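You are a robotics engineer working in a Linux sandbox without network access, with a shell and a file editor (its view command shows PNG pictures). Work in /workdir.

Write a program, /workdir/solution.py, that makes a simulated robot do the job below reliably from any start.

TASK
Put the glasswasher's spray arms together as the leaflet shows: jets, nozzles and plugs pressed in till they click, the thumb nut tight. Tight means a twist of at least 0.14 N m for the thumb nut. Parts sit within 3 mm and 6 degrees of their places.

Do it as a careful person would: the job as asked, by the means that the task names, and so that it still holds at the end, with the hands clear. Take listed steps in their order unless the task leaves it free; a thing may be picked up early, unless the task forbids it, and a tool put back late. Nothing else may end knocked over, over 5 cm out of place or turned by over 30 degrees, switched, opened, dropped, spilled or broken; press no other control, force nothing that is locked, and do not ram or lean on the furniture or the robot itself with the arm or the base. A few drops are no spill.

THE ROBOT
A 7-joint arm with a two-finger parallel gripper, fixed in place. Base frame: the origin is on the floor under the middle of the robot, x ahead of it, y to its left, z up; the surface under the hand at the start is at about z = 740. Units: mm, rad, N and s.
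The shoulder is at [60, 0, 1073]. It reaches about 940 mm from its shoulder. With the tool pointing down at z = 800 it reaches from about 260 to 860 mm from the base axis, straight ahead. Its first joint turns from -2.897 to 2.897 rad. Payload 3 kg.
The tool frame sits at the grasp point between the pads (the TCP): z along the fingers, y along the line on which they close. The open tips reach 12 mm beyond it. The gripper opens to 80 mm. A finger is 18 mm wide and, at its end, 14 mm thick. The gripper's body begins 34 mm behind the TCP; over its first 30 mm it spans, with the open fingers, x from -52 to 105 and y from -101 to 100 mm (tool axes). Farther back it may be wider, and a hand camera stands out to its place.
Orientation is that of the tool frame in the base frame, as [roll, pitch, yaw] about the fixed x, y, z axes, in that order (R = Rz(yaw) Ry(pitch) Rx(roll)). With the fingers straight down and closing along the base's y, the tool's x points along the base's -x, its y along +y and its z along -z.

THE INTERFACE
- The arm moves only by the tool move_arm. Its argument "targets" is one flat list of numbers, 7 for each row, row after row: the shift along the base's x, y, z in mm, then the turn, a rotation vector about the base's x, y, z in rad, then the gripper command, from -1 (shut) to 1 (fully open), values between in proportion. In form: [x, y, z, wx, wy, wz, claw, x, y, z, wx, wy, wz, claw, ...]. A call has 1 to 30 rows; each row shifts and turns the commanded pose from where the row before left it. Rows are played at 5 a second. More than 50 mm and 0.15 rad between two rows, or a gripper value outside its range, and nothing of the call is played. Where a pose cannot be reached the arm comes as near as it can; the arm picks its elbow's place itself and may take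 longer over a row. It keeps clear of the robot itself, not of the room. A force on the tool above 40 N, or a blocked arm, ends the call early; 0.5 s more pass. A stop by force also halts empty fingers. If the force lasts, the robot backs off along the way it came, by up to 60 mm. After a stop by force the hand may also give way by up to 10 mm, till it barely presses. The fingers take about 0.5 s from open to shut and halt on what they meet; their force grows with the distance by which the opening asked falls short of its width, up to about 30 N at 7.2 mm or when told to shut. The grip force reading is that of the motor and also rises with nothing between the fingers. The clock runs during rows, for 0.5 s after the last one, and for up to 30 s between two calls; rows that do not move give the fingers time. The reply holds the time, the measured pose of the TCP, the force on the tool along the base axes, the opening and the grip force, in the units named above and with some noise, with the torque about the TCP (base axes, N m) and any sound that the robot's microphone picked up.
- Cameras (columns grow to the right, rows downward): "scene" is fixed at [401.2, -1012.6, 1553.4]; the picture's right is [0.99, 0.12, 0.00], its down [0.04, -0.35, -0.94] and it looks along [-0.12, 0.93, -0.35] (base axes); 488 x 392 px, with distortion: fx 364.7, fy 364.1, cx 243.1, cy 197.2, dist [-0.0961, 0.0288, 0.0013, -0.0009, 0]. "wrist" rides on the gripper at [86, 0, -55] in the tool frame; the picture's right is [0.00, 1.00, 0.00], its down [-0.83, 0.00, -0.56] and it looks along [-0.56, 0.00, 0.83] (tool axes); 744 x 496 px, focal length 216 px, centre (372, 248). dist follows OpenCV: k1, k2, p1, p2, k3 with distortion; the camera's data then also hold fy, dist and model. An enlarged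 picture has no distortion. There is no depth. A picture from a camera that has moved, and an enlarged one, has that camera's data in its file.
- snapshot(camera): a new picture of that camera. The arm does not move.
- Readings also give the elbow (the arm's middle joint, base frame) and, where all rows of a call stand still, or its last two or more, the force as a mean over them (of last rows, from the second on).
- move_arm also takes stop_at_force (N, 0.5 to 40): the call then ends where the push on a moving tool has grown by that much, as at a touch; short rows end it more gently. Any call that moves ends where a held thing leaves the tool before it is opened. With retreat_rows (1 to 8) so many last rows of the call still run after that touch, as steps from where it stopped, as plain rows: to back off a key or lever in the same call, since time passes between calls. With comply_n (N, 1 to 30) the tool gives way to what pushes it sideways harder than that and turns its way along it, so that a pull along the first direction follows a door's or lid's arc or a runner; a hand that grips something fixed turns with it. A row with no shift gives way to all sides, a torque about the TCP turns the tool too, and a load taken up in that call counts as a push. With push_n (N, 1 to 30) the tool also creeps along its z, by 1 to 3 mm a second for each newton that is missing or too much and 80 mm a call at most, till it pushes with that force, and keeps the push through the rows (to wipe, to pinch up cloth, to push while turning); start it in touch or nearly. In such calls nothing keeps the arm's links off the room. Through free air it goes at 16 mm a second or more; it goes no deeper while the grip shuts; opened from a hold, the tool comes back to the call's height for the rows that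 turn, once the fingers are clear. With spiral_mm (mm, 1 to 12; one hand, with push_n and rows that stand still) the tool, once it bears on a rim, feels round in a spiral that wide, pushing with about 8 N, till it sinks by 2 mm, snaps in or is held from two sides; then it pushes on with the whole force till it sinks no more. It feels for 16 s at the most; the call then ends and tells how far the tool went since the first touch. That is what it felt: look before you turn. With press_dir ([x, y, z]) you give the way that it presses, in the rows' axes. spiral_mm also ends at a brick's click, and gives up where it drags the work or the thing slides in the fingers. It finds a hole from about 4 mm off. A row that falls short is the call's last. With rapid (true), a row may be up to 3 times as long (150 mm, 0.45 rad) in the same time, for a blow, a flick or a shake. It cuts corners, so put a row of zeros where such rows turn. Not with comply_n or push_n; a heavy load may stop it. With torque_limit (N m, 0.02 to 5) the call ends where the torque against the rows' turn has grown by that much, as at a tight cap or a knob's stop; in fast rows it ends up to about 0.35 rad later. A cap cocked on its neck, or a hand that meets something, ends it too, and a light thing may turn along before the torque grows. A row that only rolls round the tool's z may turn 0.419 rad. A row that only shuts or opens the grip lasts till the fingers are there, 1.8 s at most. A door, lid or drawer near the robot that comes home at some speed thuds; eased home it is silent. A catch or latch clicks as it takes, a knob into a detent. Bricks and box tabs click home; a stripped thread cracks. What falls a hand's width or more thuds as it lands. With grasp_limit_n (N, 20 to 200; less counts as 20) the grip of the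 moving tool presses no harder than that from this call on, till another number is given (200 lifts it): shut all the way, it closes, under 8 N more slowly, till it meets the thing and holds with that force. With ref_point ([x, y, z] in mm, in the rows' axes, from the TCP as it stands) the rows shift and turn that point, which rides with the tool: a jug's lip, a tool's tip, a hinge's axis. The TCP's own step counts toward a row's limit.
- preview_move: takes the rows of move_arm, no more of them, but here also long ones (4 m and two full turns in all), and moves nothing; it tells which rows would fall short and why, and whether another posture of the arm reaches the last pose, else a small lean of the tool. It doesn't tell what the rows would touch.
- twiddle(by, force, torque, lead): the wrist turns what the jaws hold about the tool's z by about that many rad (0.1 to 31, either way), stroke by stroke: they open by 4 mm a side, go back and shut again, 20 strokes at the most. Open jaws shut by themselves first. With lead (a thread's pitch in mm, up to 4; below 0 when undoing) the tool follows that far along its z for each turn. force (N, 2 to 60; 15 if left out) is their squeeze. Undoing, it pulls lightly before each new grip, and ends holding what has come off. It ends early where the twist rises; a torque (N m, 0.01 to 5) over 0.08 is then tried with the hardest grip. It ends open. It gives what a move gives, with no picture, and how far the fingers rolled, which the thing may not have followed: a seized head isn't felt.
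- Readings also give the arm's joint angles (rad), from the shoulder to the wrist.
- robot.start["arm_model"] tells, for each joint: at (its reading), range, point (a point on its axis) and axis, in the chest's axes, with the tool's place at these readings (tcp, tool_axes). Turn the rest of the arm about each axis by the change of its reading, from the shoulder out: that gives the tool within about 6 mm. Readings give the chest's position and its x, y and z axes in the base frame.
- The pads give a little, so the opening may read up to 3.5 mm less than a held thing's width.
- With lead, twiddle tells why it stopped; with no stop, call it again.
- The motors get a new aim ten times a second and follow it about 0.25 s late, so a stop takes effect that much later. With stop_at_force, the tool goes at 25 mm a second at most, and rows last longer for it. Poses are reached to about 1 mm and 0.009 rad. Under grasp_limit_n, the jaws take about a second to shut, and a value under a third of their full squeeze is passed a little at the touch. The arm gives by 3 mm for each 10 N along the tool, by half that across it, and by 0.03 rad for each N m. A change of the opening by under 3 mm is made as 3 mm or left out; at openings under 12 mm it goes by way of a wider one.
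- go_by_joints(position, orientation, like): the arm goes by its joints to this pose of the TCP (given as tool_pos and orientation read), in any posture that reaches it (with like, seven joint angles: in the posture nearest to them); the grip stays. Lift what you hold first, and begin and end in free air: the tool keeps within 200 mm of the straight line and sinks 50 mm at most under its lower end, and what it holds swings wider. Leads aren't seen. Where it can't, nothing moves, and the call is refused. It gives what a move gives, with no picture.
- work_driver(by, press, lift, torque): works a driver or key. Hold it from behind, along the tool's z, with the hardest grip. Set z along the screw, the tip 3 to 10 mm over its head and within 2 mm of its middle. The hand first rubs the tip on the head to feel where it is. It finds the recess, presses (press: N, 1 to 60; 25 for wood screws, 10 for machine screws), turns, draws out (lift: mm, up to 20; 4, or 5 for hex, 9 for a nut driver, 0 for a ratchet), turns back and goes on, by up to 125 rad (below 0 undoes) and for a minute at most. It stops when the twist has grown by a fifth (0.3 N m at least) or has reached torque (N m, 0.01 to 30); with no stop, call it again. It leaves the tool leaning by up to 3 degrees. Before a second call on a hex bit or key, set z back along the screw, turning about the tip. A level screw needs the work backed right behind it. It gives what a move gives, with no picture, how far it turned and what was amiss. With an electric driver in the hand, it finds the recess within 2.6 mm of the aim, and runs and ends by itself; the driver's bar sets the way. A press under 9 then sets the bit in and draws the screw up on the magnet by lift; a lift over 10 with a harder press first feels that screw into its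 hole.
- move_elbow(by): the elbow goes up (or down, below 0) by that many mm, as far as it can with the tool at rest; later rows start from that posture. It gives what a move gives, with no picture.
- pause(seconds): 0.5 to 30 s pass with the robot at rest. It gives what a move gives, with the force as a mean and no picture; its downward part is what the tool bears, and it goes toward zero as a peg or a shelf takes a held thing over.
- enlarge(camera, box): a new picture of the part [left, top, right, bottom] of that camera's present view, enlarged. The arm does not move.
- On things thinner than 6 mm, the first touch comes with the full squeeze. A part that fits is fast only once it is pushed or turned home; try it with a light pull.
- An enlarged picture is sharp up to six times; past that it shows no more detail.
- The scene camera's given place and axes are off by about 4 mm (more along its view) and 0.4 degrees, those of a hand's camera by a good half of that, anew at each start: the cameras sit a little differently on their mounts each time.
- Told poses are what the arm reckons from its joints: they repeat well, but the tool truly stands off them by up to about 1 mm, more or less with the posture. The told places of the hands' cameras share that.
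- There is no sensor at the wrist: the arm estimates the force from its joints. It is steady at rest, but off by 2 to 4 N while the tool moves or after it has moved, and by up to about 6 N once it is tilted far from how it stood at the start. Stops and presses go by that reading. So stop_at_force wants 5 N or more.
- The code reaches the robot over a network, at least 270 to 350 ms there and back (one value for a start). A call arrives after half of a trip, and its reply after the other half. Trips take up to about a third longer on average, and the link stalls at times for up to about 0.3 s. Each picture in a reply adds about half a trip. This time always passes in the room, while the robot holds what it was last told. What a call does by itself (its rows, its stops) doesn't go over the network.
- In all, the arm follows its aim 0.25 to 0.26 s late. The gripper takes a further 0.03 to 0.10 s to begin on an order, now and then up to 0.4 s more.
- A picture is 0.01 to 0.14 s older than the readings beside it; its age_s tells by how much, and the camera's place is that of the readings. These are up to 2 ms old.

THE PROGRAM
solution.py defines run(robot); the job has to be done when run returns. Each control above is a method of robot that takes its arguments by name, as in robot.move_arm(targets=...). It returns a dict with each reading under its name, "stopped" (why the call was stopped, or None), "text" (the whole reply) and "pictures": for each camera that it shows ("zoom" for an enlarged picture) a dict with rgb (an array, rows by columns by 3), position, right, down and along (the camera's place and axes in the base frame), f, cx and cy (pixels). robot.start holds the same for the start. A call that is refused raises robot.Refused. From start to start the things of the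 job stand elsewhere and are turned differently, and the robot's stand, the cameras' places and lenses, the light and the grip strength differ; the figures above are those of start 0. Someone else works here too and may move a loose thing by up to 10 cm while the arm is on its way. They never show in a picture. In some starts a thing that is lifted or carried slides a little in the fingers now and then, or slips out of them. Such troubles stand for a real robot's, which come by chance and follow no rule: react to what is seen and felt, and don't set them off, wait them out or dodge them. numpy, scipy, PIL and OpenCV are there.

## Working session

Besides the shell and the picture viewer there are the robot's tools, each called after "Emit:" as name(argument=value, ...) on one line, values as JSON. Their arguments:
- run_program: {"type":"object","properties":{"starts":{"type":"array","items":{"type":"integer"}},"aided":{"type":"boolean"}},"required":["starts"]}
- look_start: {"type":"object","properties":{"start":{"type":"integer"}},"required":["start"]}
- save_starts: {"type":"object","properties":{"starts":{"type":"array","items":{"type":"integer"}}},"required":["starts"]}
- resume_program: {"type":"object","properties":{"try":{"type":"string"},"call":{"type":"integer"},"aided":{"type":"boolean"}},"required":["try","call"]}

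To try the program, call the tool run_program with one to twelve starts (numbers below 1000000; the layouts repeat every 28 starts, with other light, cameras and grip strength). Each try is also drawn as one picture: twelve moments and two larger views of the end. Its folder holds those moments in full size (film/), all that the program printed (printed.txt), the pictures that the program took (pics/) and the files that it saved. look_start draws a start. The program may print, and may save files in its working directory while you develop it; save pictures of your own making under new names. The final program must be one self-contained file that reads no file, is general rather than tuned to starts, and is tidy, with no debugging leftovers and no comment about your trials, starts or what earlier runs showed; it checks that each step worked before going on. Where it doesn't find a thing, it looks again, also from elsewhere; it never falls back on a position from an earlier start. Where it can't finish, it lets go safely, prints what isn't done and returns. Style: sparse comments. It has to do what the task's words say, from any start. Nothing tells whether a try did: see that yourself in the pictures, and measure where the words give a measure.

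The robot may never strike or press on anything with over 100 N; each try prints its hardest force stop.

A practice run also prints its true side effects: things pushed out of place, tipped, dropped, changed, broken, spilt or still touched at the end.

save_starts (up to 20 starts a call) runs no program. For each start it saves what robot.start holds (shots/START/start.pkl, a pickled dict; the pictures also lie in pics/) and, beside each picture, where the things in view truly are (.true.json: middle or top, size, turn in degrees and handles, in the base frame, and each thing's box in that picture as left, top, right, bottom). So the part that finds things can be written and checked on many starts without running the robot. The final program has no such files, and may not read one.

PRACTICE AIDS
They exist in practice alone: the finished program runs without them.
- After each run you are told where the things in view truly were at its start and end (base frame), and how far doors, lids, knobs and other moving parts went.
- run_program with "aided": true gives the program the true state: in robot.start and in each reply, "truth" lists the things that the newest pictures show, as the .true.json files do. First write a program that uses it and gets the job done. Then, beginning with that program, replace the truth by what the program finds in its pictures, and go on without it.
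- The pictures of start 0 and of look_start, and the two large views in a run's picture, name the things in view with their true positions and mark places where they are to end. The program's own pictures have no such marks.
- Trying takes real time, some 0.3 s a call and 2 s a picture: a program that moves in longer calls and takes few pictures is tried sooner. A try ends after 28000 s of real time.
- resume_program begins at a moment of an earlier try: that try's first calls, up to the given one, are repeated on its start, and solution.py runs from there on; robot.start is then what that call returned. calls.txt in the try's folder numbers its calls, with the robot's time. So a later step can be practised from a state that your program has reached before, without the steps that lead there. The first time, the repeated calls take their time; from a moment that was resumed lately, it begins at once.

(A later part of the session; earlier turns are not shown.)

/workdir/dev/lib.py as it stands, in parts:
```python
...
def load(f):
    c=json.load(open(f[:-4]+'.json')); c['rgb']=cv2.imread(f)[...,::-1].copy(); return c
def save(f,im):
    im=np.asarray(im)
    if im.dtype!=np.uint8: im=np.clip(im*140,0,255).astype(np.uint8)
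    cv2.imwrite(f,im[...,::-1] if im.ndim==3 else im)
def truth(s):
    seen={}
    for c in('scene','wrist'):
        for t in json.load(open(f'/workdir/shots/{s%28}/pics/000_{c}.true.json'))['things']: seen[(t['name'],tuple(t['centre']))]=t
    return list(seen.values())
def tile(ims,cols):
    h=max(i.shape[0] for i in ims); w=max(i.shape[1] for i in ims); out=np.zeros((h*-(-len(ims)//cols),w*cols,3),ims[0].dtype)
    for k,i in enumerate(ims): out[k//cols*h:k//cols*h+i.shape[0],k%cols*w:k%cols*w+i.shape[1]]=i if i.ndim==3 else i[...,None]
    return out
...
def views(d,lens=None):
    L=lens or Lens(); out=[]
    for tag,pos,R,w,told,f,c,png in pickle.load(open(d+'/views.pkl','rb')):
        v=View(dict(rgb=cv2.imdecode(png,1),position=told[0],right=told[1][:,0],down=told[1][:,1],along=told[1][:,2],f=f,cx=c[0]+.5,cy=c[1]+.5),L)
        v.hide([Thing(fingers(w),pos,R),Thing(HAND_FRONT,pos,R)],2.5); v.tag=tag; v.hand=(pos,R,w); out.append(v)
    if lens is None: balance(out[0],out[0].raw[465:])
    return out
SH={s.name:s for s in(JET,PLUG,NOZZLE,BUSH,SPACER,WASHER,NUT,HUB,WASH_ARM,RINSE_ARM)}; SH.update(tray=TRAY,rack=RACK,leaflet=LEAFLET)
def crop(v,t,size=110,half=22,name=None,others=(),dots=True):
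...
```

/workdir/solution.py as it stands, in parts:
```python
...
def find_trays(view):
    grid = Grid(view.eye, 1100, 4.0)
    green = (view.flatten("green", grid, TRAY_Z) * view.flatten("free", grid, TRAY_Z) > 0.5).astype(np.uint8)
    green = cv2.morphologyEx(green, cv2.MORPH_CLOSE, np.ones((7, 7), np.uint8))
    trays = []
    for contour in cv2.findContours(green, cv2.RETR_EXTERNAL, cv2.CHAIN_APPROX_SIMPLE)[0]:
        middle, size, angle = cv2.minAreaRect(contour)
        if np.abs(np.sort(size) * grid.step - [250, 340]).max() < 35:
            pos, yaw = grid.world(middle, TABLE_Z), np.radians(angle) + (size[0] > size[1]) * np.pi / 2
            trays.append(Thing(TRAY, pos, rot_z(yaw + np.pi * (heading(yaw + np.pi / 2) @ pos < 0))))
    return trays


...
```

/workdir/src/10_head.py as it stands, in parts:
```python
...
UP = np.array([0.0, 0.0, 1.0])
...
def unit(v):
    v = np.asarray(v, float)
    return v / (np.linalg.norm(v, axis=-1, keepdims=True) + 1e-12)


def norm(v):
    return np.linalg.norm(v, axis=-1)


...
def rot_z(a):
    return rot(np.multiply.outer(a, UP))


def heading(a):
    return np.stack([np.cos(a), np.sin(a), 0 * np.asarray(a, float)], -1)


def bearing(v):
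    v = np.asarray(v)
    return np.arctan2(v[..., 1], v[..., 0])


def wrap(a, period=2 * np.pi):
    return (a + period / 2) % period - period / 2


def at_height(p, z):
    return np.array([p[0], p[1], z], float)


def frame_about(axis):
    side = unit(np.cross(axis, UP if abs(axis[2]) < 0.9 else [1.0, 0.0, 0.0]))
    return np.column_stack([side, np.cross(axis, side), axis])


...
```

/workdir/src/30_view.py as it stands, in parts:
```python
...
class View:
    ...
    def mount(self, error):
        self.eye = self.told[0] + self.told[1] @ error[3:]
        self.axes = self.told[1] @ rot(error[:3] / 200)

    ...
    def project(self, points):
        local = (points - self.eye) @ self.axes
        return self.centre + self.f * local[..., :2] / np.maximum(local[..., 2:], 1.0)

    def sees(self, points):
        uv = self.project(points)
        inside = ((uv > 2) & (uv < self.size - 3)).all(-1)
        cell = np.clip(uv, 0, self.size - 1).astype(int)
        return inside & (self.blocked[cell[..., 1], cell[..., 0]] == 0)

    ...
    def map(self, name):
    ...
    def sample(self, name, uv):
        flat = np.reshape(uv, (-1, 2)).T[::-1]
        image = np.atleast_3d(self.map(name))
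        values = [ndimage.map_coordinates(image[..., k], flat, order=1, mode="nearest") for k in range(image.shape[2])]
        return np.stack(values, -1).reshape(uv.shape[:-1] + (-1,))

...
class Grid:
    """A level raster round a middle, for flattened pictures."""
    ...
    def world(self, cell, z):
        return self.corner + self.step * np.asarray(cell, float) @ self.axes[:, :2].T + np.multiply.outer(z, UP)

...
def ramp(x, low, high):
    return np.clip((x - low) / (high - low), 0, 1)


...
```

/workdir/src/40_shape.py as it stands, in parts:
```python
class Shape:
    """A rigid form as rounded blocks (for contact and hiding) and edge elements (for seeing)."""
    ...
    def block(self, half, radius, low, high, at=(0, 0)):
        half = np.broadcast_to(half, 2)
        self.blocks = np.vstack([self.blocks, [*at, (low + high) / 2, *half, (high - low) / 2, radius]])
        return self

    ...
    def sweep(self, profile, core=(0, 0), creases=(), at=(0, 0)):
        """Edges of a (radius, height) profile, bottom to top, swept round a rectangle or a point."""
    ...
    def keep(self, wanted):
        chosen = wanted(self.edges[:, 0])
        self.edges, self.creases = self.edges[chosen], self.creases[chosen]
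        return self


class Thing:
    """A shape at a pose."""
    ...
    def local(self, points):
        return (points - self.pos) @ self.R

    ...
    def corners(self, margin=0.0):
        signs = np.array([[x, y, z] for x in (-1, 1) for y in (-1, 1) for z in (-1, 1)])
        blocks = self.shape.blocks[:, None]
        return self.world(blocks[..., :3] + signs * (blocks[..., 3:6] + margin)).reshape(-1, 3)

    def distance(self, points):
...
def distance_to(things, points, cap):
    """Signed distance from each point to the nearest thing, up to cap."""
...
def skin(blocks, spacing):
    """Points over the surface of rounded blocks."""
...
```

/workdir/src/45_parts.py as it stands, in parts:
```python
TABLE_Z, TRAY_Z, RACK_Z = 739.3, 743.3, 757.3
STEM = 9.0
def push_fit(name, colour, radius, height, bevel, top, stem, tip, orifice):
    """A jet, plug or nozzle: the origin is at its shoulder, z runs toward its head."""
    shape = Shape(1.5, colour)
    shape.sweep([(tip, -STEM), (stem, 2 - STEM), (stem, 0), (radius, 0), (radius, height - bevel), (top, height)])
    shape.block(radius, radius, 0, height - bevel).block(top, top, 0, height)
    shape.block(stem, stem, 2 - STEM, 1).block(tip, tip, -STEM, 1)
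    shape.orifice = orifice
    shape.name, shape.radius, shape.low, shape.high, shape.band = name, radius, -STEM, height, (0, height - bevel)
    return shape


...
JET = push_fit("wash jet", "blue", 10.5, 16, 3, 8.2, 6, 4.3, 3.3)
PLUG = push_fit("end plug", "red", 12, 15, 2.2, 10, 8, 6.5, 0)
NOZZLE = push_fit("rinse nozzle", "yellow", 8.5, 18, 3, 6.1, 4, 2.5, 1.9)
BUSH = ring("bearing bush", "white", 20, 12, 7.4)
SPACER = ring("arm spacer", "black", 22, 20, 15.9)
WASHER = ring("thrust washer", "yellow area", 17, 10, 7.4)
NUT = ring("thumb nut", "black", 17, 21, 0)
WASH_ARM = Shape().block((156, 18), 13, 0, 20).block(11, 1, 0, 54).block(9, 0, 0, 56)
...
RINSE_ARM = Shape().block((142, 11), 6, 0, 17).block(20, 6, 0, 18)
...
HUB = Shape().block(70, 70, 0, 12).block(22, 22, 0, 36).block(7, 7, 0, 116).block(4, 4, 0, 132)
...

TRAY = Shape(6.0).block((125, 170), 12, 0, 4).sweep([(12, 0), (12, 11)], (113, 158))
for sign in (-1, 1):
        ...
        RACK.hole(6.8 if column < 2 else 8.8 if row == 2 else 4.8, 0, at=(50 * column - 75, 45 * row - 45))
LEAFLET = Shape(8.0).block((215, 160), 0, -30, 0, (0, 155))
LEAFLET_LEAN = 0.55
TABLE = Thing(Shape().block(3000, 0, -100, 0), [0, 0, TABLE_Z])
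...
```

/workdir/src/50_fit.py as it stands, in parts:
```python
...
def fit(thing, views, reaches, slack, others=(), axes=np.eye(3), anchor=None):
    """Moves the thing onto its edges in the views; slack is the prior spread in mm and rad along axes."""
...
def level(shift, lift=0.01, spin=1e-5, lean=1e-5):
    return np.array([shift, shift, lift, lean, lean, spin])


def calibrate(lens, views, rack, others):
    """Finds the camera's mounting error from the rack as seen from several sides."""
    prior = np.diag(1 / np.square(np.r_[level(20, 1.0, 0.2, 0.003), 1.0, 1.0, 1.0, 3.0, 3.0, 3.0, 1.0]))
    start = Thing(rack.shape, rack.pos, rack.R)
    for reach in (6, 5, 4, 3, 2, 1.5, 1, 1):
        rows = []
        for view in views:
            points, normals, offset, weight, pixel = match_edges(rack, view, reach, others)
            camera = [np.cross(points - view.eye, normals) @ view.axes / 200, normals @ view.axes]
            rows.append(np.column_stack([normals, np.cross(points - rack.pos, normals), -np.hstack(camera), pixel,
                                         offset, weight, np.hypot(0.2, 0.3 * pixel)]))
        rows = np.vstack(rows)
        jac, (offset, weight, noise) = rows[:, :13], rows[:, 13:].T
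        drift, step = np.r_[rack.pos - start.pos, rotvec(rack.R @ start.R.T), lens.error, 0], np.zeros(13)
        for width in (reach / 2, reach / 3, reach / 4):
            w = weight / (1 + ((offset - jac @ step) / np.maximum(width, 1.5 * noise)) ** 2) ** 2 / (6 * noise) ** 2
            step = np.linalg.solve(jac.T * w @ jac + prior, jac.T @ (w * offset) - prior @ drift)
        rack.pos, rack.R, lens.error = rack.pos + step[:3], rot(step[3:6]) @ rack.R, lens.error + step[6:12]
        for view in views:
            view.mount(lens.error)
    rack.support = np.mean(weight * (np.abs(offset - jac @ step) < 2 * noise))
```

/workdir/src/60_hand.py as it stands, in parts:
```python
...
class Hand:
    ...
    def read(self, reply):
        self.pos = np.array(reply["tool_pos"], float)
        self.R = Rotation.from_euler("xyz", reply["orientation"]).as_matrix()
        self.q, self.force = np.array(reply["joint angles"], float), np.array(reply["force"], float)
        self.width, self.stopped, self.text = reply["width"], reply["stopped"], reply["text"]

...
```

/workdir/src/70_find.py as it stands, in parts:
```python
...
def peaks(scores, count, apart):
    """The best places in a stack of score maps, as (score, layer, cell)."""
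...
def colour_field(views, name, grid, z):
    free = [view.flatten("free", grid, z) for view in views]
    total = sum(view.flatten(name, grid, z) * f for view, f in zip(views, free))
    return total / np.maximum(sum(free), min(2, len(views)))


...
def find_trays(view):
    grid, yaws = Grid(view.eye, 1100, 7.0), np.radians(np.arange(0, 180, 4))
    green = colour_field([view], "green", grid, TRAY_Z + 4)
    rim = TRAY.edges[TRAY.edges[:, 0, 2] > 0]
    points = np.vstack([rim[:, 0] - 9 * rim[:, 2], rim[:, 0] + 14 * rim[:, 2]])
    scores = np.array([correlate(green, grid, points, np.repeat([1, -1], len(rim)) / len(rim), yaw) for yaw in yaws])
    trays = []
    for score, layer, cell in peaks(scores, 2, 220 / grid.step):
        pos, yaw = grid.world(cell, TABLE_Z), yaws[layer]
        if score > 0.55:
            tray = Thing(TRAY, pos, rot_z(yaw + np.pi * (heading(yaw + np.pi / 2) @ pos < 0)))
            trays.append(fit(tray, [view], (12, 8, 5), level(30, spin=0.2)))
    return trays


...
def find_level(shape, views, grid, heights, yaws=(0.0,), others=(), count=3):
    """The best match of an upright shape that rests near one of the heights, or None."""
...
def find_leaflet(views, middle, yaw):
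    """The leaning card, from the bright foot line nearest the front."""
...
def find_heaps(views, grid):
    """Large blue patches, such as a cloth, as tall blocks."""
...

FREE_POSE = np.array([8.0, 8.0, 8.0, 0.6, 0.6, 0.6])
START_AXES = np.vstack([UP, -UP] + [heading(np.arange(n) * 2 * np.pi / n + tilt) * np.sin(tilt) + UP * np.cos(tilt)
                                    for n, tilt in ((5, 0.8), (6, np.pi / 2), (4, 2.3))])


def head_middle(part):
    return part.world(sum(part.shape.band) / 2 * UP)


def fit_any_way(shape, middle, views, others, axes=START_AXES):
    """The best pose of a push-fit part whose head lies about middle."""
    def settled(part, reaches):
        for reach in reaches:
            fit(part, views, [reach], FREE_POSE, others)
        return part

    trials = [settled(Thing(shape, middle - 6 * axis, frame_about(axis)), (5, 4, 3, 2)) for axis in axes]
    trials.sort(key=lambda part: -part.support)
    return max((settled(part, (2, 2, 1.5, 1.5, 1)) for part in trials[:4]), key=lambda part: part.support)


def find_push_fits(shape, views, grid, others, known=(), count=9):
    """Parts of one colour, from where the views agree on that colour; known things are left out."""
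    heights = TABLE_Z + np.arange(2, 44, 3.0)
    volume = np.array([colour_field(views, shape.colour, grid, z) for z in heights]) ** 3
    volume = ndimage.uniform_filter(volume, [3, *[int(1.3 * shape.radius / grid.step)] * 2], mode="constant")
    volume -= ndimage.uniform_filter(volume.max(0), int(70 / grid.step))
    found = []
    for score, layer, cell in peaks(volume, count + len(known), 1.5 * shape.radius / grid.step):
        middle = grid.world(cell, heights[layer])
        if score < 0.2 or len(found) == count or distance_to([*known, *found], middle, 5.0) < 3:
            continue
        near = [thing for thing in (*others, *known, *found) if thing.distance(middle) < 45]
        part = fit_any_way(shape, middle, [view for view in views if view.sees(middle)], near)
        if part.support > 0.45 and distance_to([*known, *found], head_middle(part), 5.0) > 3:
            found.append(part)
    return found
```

View /workdir/pics/m.png

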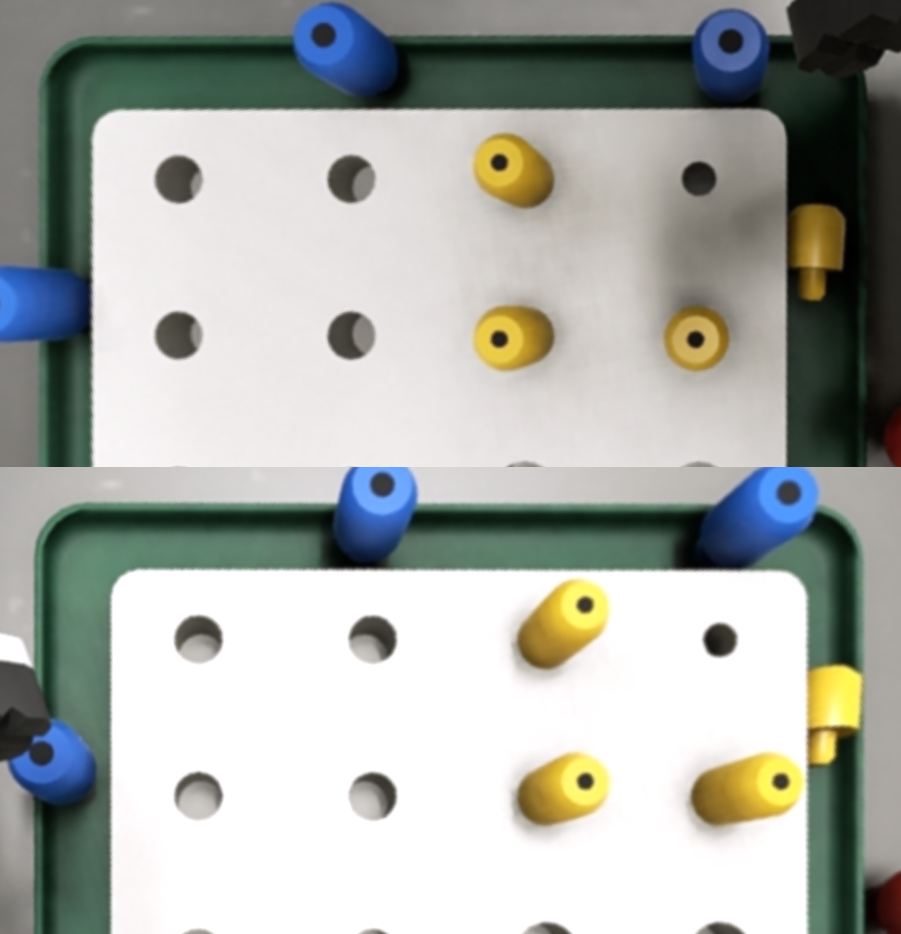

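```bash
cd /workdir && cat > dev/ed.py <<'E'
def sub(f,a,b):
    f='/workdir/src/'+f if not f.startswith('/') else f
    s=open(f).read(); assert s.count(a)==1,(f,a[:60],s.count(a)); open(f,'w').write(s.replace(a,b))
def cut(f,a,b,new):
    """replace from marker a up to (not including) marker b; b None = end"""
    f='/workdir/src/'+f
    s=open(f).read(); assert s.count(a)==1,(f,a,s.count(a)); i=s.index(a); j=len(s) if b is None else s.index(b,i+1); open(f,'w').write(s[:i]+new+s[j:])
E
python3 - <<'E'
exec(open('dev/ed.py').read())
cut('45_parts.py','TRAY = Shape','LEAFLET = ','''TRAY = Shape(5.0).block((125, 170), 16, 0, 4).sweep([(16, 0), (16, 10.5)], (109, 154))
for sign in (-1, 1):
    TRAY.block((113, 1.6), 0, 0, 11, (0, sign * 168.4)).block((1.6, 158), 0, 0, 11, (sign * 123.4, 0))
    TRAY.block(4.5, 4.5, 0, 11, (sign * 118.5, 163.5)).block(4.5, 4.5, 0, 11, (sign * 118.5, -163.5))
RACK = Shape().block((100, 65), 8, -14, 0).sweep([(8, -0.1), (8, 0)], (92, 57)).keep(lambda p: p[:, 2] > -0.05)
RACK.holes = np.array([[50.0 * column - 75, 45 * row - 45, 0] for column in range(4) for row in range(3)])
for x, y, _ in RACK.holes:
    RACK.hole(6.8 if x < 0 else 8.8 if y > 0 else 4.8, 0, at=(x, y))
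RACK_IN_TRAY = np.array([0.0, -80.0, RACK_Z - TABLE_Z])
''')
sub('45_parts.py','''    shape.orifice = orifice
''','''    shape.orifice, shape.skin = orifice, skin(shape.blocks, 3.0)
''')
sub('70_find.py','''            tray = Thing(TRAY, pos, rot_z(yaw + np.pi * (heading(yaw + np.pi / 2) @ pos < 0)))
            trays.append(fit(tray, [view], (12, 8, 5), level(30, spin=0.2)))
''','''            trays.append(Thing(TRAY, pos, rot_z(yaw + np.pi * (heading(yaw + np.pi / 2) @ pos < 0))))
''')
cut('70_find.py','FREE_POSE =',None,'''FREE_POSE = np.array([8.0, 8.0, 8.0, 0.6, 0.6, 0.6])
START_AXES = np.vstack([heading(np.arange(n) * 2 * np.pi / n + tilt) * np.sin(tilt) + UP * np.cos(tilt)
                        for n, tilt in ((6, 0.7), (8, np.pi / 2), (5, 2.4))])


def head_middle(part):
    return part.world(sum(part.shape.band) / 2 * UP)


class Window:
    """The sight rays of some views round one place, to compare a part's outline with its colour there."""

    def __init__(self, shape, middle, views, others):
        lines = np.arange(-24, 24.1, 1.5)
        disc = np.stack(np.meshgrid(lines, lines), -1).reshape(-1, 2)
        disc = disc[norm(disc) < 24.5]
        depths = np.r_[-60:-24:4, -24:21:1.5]
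        points, seen = [np.zeros((0, len(depths), 3))], [np.zeros(0)]
        for view in views:
            spots = middle + disc @ frame_about(unit(middle - view.eye))[:, :2].T
            spots = spots[view.sees(spots)]
            points.append(spots[:, None] + unit(spots - view.eye)[:, None] * depths[:, None])
            seen.append(view.sample(shape.colour + " area", view.project(spots))[:, 0] if len(spots) else seen[0])
        self.points, self.seen = np.concatenate(points), np.concatenate(seen)
        if len(self.seen):
            alike = [thing for thing in others if shape.colour + " area" in (thing.shape.tone, f"{thing.shape.colour} area")]
            wanted = distance_to(alike, self.points, 2.0).min(1) > 1.5
            self.points, self.seen = self.points[wanted], self.seen[wanted]
            self.open = np.logical_and.accumulate(distance_to(others, self.points, 1.0) > 0, axis=1)

    def overlap(self, part):
        """Shared area of outline and colour over their joint area."""
        if not len(self.seen):
            return 0.0
        near = np.flatnonzero(norm(np.cross(self.points[:, 0] - head_middle(part),
                                            unit(self.points[:, -1] - self.points[:, 0]))) < 19)
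        gaps = np.where(self.open[near], part.distance(self.points[near]), 9.0)
        entry = part.local(self.points[near, np.argmax(gaps < 0, 1)])
        orifice = (entry[:, 2] > part.shape.high - 1.6) & (norm(entry[:, :2]) < part.shape.orifice)
        drawn = np.zeros(len(self.seen))
        drawn[near] = ramp(gaps.min(1), 0.8, -0.6) * ~orifice
        return np.minimum(drawn, self.seen).sum() / (np.maximum(drawn, self.seen).sum() + 1)


def fit_any_way(shape, middle, views, others):
    """The likeliest resting pose of a push-fit part whose head lies about middle."""
    window, trials = Window(shape, middle, views, others), []

    def judge(part, solids, bonus):
        gap = distance_to([TABLE, *solids], part.world(shape.skin), 9.0).min()
        part.support = window.overlap(part) * (0.8 + 0.2 * part.support)
        trials.append((part.support + bonus - 0.02 * max(abs(gap) - 1.2, 0) * bool(solids), part))

    def settle(part, reaches):
        for reach in reaches:
            fit(part, views, [reach], FREE_POSE, others)
        return part

    rough = [settle(Thing(shape, middle - 5 * axis, frame_about(axis)), (5, 4, 3, 2)) for axis in START_AXES]
    for part in sorted(rough, key=lambda part: -window.overlap(part))[:4]:
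        judge(settle(part, (2, 2, 1.5, 1.5, 1)), [TABLE, *others], 0.0)
    for floor in (TABLE_Z, TRAY_Z, TRAY_Z + 7, RACK_Z):
        for axis, rise in ((UP, STEM), (-UP, shape.high)):
            if abs(floor + rise + 6 * axis[2] - middle[2]) < 9:
                part = Thing(shape, at_height(middle, floor + rise), frame_about(axis))
                judge(fit(part, views, (5, 3, 2, 1), level(8, 0.3), others), [TABLE, *others], 0.025)
    for rack in (thing for thing in others if thing.shape is RACK):
        for hole in rack.world(RACK.holes):
            if norm(hole + 7 * UP - middle) < 9:
                judge(fit(Thing(shape, hole), views, (2, 1.5, 1), level(1.5, 0.3), others), [], 0.03)
    return max(trials, key=lambda trial: trial[0])[1]


def find_push_fits(shape, views, grid, others, count=9):
    """Parts of one colour, from where the views agree on that colour; the other things are left out."""
    heights = TABLE_Z + np.arange(2, 44, 3.0)
    volume = np.array([colour_field(views, shape.colour + " area", grid, z) for z in heights]) ** 3
    volume = ndimage.uniform_filter(volume, [3, *[int(1.3 * shape.radius / grid.step)] * 2], mode="constant")
    volume -= ndimage.uniform_filter(volume.max(0), int(70 / grid.step))
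    found = []
    for score, layer, cell in peaks(volume, count + 8, 1.5 * shape.radius / grid.step):
        middle = grid.world(cell, heights[layer])
        taken = [thing for thing in (*others, *found) if thing.shape not in (TRAY, RACK)]
        if score > 0.15 and len(found) < count and distance_to(taken, middle, 5.0) > 3:
            near = [thing for thing in (*others, *found) if thing.distance(middle) < 45]
            part = fit_any_way(shape, middle, [view for view in views if view.sees(middle)], near)
            if part.support > 0.4 and distance_to(taken, head_middle(part), 5.0) > 3:
                found.append(part)
    return found


''')
sub('50_fit.py','for reach in (6, 5, 4, 3, 2, 1.5, 1, 1):','for reach in (12, 10, 8, 6, 5, 4, 3, 2, 1.5, 1, 1):')
sub('50_fit.py','np.r_[level(20, 1.0, 0.2, 0.003), 1.0','np.r_[level(20, 0.5, 0.2, 0.003), 1.0')
sub('50_fit.py','    start = Thing(rack.shape, rack.pos, rack.R)\n','    start = Thing(rack.shape, at_height(rack.pos, RACK_Z), rack.R)\n')
E
cat > dev/t8.py <<'E'
exec(open('dev/lib.py').read())
ims=[]
for s in map(int,sys.argv[1:]):
    vs=views(f'runs/016_start{s}'); T=truth(s); t0=time.time()
    def err(th,n,brief=False):
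        if th is None: return 'NONE'
        c=th.world(UP*(th.shape.blocks[:,2]+th.shape.blocks[:,5]).max()/2+UP*(th.shape.blocks[:,2]-th.shape.blocks[:,5]).min()/2); t=[x for x in T if n in x['name']]
        tl=np.degrees(np.arccos(np.clip(th.axis[2],-1,1)))
        t=min(t,key=lambda x:norm(c-x['centre'])) if t else None
        if t is None or norm(c-t['centre'])>12: return f'?{c[2]:.0f} t{tl:.0f} s{th.support:.2f}'
        e=c-t['centre']
        if norm(e+[0,0,.7])<2.2 and abs(tl-t['tilt'])<5: return f"ok{t['tilt']} {th.support:.2f}"
        return f"{e.round(1)} t{tl:.0f}/{t['tilt']} s{th.support:.2f}"
    by=lambda *t:[v for v in vs if v.tag in t]
    trays=find_trays(by('wide')[-1]); trays+=[t for v in by('wide') for t in find_trays(v)]
    trays.sort(key=lambda t:bearing(t.pos)); pt,at=trays[0],trays[-1]; mid=(pt.pos+at.pos)/2
    hub=find_level(HUB,by('hub')[:1]+by('wide'),Grid(mid,300,2.5,pt.yaw),[TABLE_Z])
    lf=find_leaflet(by('hub')[:1]+by('wide'),hub.pos+pt.R[:,1]*220+pt.R[:,0]*100,pt.yaw); heaps=find_heaps(by('wide'),Grid(mid+200*pt.R[:,1],(700,450),6,pt.yaw))
    rack=find_level(RACK,by('far')[:1],Grid(pt.pos,(170,220),2,pt.yaw),[RACK_Z],pt.yaw+np.radians(np.r_[-10:11:2,170:191:2]))
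    L=vs[0].lens; calibrate(L,by('far','near'),rack,[]); [v.mount(L.error) for v in vs]
    R=rack.R if abs(wrap(rack.yaw-pt.yaw))<1 else rack.R@rot_z(np.pi)
    pt=Thing(TRAY,rack.pos-R@RACK_IN_TRAY,R)
    fit(pt,by('far','near'),(3,2,1),level(2,.01,.01)); fit(hub,by('hub','far'),(4,2,1),level(10,1))
    print(s,'cal',L.error,rack.pos[2].round(2),round(rack.support,2),'rack in tray',pt.local(rack.pos),round(57.3*(rack.yaw-pt.yaw),1),'tray',round(pt.support,2),'hub',err(hub,'hub'),len(heaps),round(time.time()-t0,1))
    A=[find_level(S,by('arms','wide'),Grid(at.pos,(190,130),2,at.yaw),[TRAY_Z],np.radians(np.arange(0,180,1.5))) for S in(WASH_ARM,RINSE_ARM)]
    g=Grid(pt.pos,(290,320),1.5,pt.yaw); far=by('far','near')
    Rg=[find_level(S,far,g,[TABLE_Z,TRAY_Z],others=[rack]) for S in(BUSH,SPACER,WASHER,NUT)]
    print('  ',[err(a,n) for a,n in zip(A+Rg,('wash arm','rinse arm','bush','spacer','washer','nut'))],round(time.time()-t0,1))
    P=[]
    for S in(JET,PLUG,NOZZLE):
        p=find_push_fits(S,far,Grid(pt.pos,(290,320),2,pt.yaw),[rack,pt]+[r for r in Rg if r]+P); P+=p; print('  ',len(p),[err(x,S.name) for x in p],round(time.time()-t0,1))
    pickle.dump((L.error,[(t.shape.name if hasattr(t.shape,'name') else n,t.pos,t.R) for n,t in [('tray',pt),('tray',at),('rack',rack),('leaflet',lf)]+[('',x) for x in [hub]+A+Rg+P] if t]),open(f'dev/world{s}.pkl','wb'))
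    v=by('wide')[-1]; im=v.raw.copy()
    for t in [lf]+heaps:
        if t: cv2.polylines(im,[cv2.convexHull(v.project(t.corners()).astype(np.int32))],True,(255,0,0),2)
    save(f'pics/lf{s}.png',im[40:430])
E
export OMP_NUM_THREADS=1 OPENBLAS_NUM_THREADS=1
(python3 dev/t8.py 0 4 8 > /tmp/o1 2>&1 & python3 dev/t8.py 18 21 23 > /tmp/o2 2>&1; wait); cat /tmp/o1 /tmp/o2 | sed "s/'//g; s/  */ /g"
```

```text
0 cal [ 0.33 -0.38 -0.86 0.58 1.51 1.23] 757.3 0.91 rack in tray [ -0.2 -80.45 18. ] -0.1 tray 0.67 hub ok0 0.70 0 2.2
 [ok0 0.71, ok0 0.82, [-2.2 -0.7 -1. ] t0/0 s0.93, ok0 0.82, [-2.3 -0.1 -1.2] t0/0 s0.91, ?755 t0 s0.82] 5.6
 6 [ok0 0.84, ok90 0.81, ok0 0.85, ok0 0.84, [-1.5 -1.9 -0.1] t0/0 s0.84, ok0 0.84] 16.2
 2 [[-1.7 -0.1 -4.7] t0/180 s0.83, ok0 0.91] 18.2
 4 [[-0.7 -0.2 0.3] t96/90 s0.81, [-1.2 -1.4 0.4] t93/90 s0.79, ?753 t95 s0.81, ?753 t93 s0.81] 28.5
4 cal [-0.63 0.33 1.04 2.46 -1.67 4.26] 757.71 0.81 rack in tray [ -0.1 -80.51 18. ] -0.1 tray 0.72 hub [ 8. 0.8 -1.5] t0/0 s0.36 0 2.6
 [ok0 0.84, ok0 0.89, ok0 0.83, ok0 0.47, ok0 0.89, ?756 t0 s0.85] 7.7
 6 [[0.5 1.6 2.1] t160/180 s0.83, [0.8 0.5 0.6] t96/90 s0.87, ok90 0.90, ok90 0.87, [3.5 3.9 4.3] t139/45 s0.85, ok0 0.87] 24.1
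 2 [ok0 0.89, ok129 0.89] 30.3
 4 [?762 t0 s0.85, ok0 0.83, ok0 0.87, ?762 t0 s0.88] 38.9
8 cal [ 0.8 0.24 -1.07 -1.41 -1.71 2.13] 757.42 0.85 rack in tray [ -0.41 -80.73 18. ] -0.2 tray 0.65 hub ok0 0.75 0 2.4
 [ok0 0.67, ok0 0.82, ok0 0.81, ok0 0.58, ok0 0.74, ?753 t0 s0.75] 8.1
 6 [ok0 0.87, [-0.6 -0.1 6.8] t180/0 s0.90, ok0 0.78, ok0 0.82, ok0 0.81, ok0 0.82] 22.7
 2 [[-1.1 0.6 -4.7] t0/180 s0.81, ok0 0.90] 27.1
 4 [?762 t0 s0.79, ?762 t0 s0.80, ok112 0.79, ok90 0.76] 35.7
18 cal [ 0.61 -0.18 0.86 -2.91 0.31 -2.77] 757.14 0.89 rack in tray [ 0.58 -80.24 18. ] -0.0 tray 0.7 hub ok0 0.75 0 1.9
 [ok0 0.84, ok0 0.96, ok0 0.89, ok0 0.92, ok0 0.89, ?753 t0 s0.74] 5.7
 6 [ok180 0.66, [-0.8 -1.9 3.8] t180/180 s0.73, [-1.2 2.4 4.2] t140/90 s0.73, ok0 0.88, ok0 0.83, [-0.8 0.6 6.7] t180/0 s0.82] 16.3
 2 [ok180 0.70, ok0 0.84] 20.1
 4 [?762 t0 s0.89, ok0 0.80, ?752 t95 s0.74, ok0 0.89] 29.9
21 cal [-0.25 0.72 0.09 0.55 0.13 -3.02] 757.34 0.82 rack in tray [ -0.46 -80.9 18. ] -0.4 tray 0.59 hub ok0 0.80 0 4.0
 [[ 2.4 -0.3 0.8] t0/0 s0.58, [ 2.4 0.1 -0.4] t0/0 s0.78, ok0 0.86, ok0 0.65, ok0 0.86, ?753 t0 s0.61] 9.0
 6 [ok0 0.86, [ 1. -0.3 3.8] t180/180 s0.86, [0.9 0.1 8.8] t180/0 s0.84, ok0 0.78, [-0.1 0.4 0. ] t101/90 s0.83, ok0 0.83] 22.0
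 2 [[0.1 0.1 6.2] t180/0 s0.90, [ 0.9 0.1 -0.6] t0/180 s0.78] 26.4
 4 [?771 t180 s0.80, ?771 t180 s0.81, [ 0.7 -0.3 1.4] t98/90 s0.71, [0.3 0.5 8.8] t180/0 s0.70] 37.8
23 cal [-0.49 0.32 -0.16 -1.71 -2.02 5.52] 757.53 0.9 rack in tray [ 0.07 -80.26 18. ] -0.0 tray 0.73 hub ok0 0.88 0 2.8
 [ok0 0.81, ok0 0.92, ok0 0.89, ok0 0.81, ok0 0.93, ?754 t0 s0.65] 6.6
 6 [ok90 0.84, ok0 0.88, ok0 0.87, ok0 0.88, ok0 0.89, [ 0.2 -0.5 6.7] t180/0 s0.89] 17.6
 2 [ok0 0.92, ok0 0.90] 22.2
 4 [?762 t0 s0.91, ok0 0.91, [ 0.5 -3.6 -0.9] t84/90 s0.61, ?762 t0 s0.86] 29.7
```

```bash
cd /workdir && cat > dev/t9.py <<'E'
exec(open('dev/lib.py').read())
ims=[]
for s,idx in eval(sys.argv[1]):
    e,W=pickle.load(open(f'dev/world{s}.pkl','rb')); vs=views(f'runs/016_start{s}'); [v.mount(e) for v in vs]
    P=[Thing(SH[n],p,R) for n,p,R in W if SH[n].colour in('blue','red','yellow')]
    for i in idx:
        for v in [v for v in vs if v.tag in('far','near')]: ims+=[crop(v,P[i]),crop(v,P[i],name=P[i].shape.colour+' area')]
save('pics/m.png',tile(ims,12))
E
python3 dev/t9.py "((0,[6]),(8,[1]),(21,[2,6,8]),(4,[0,4]),(18,[1,2]),(23,[5]))"
```

```text
(no output)
```

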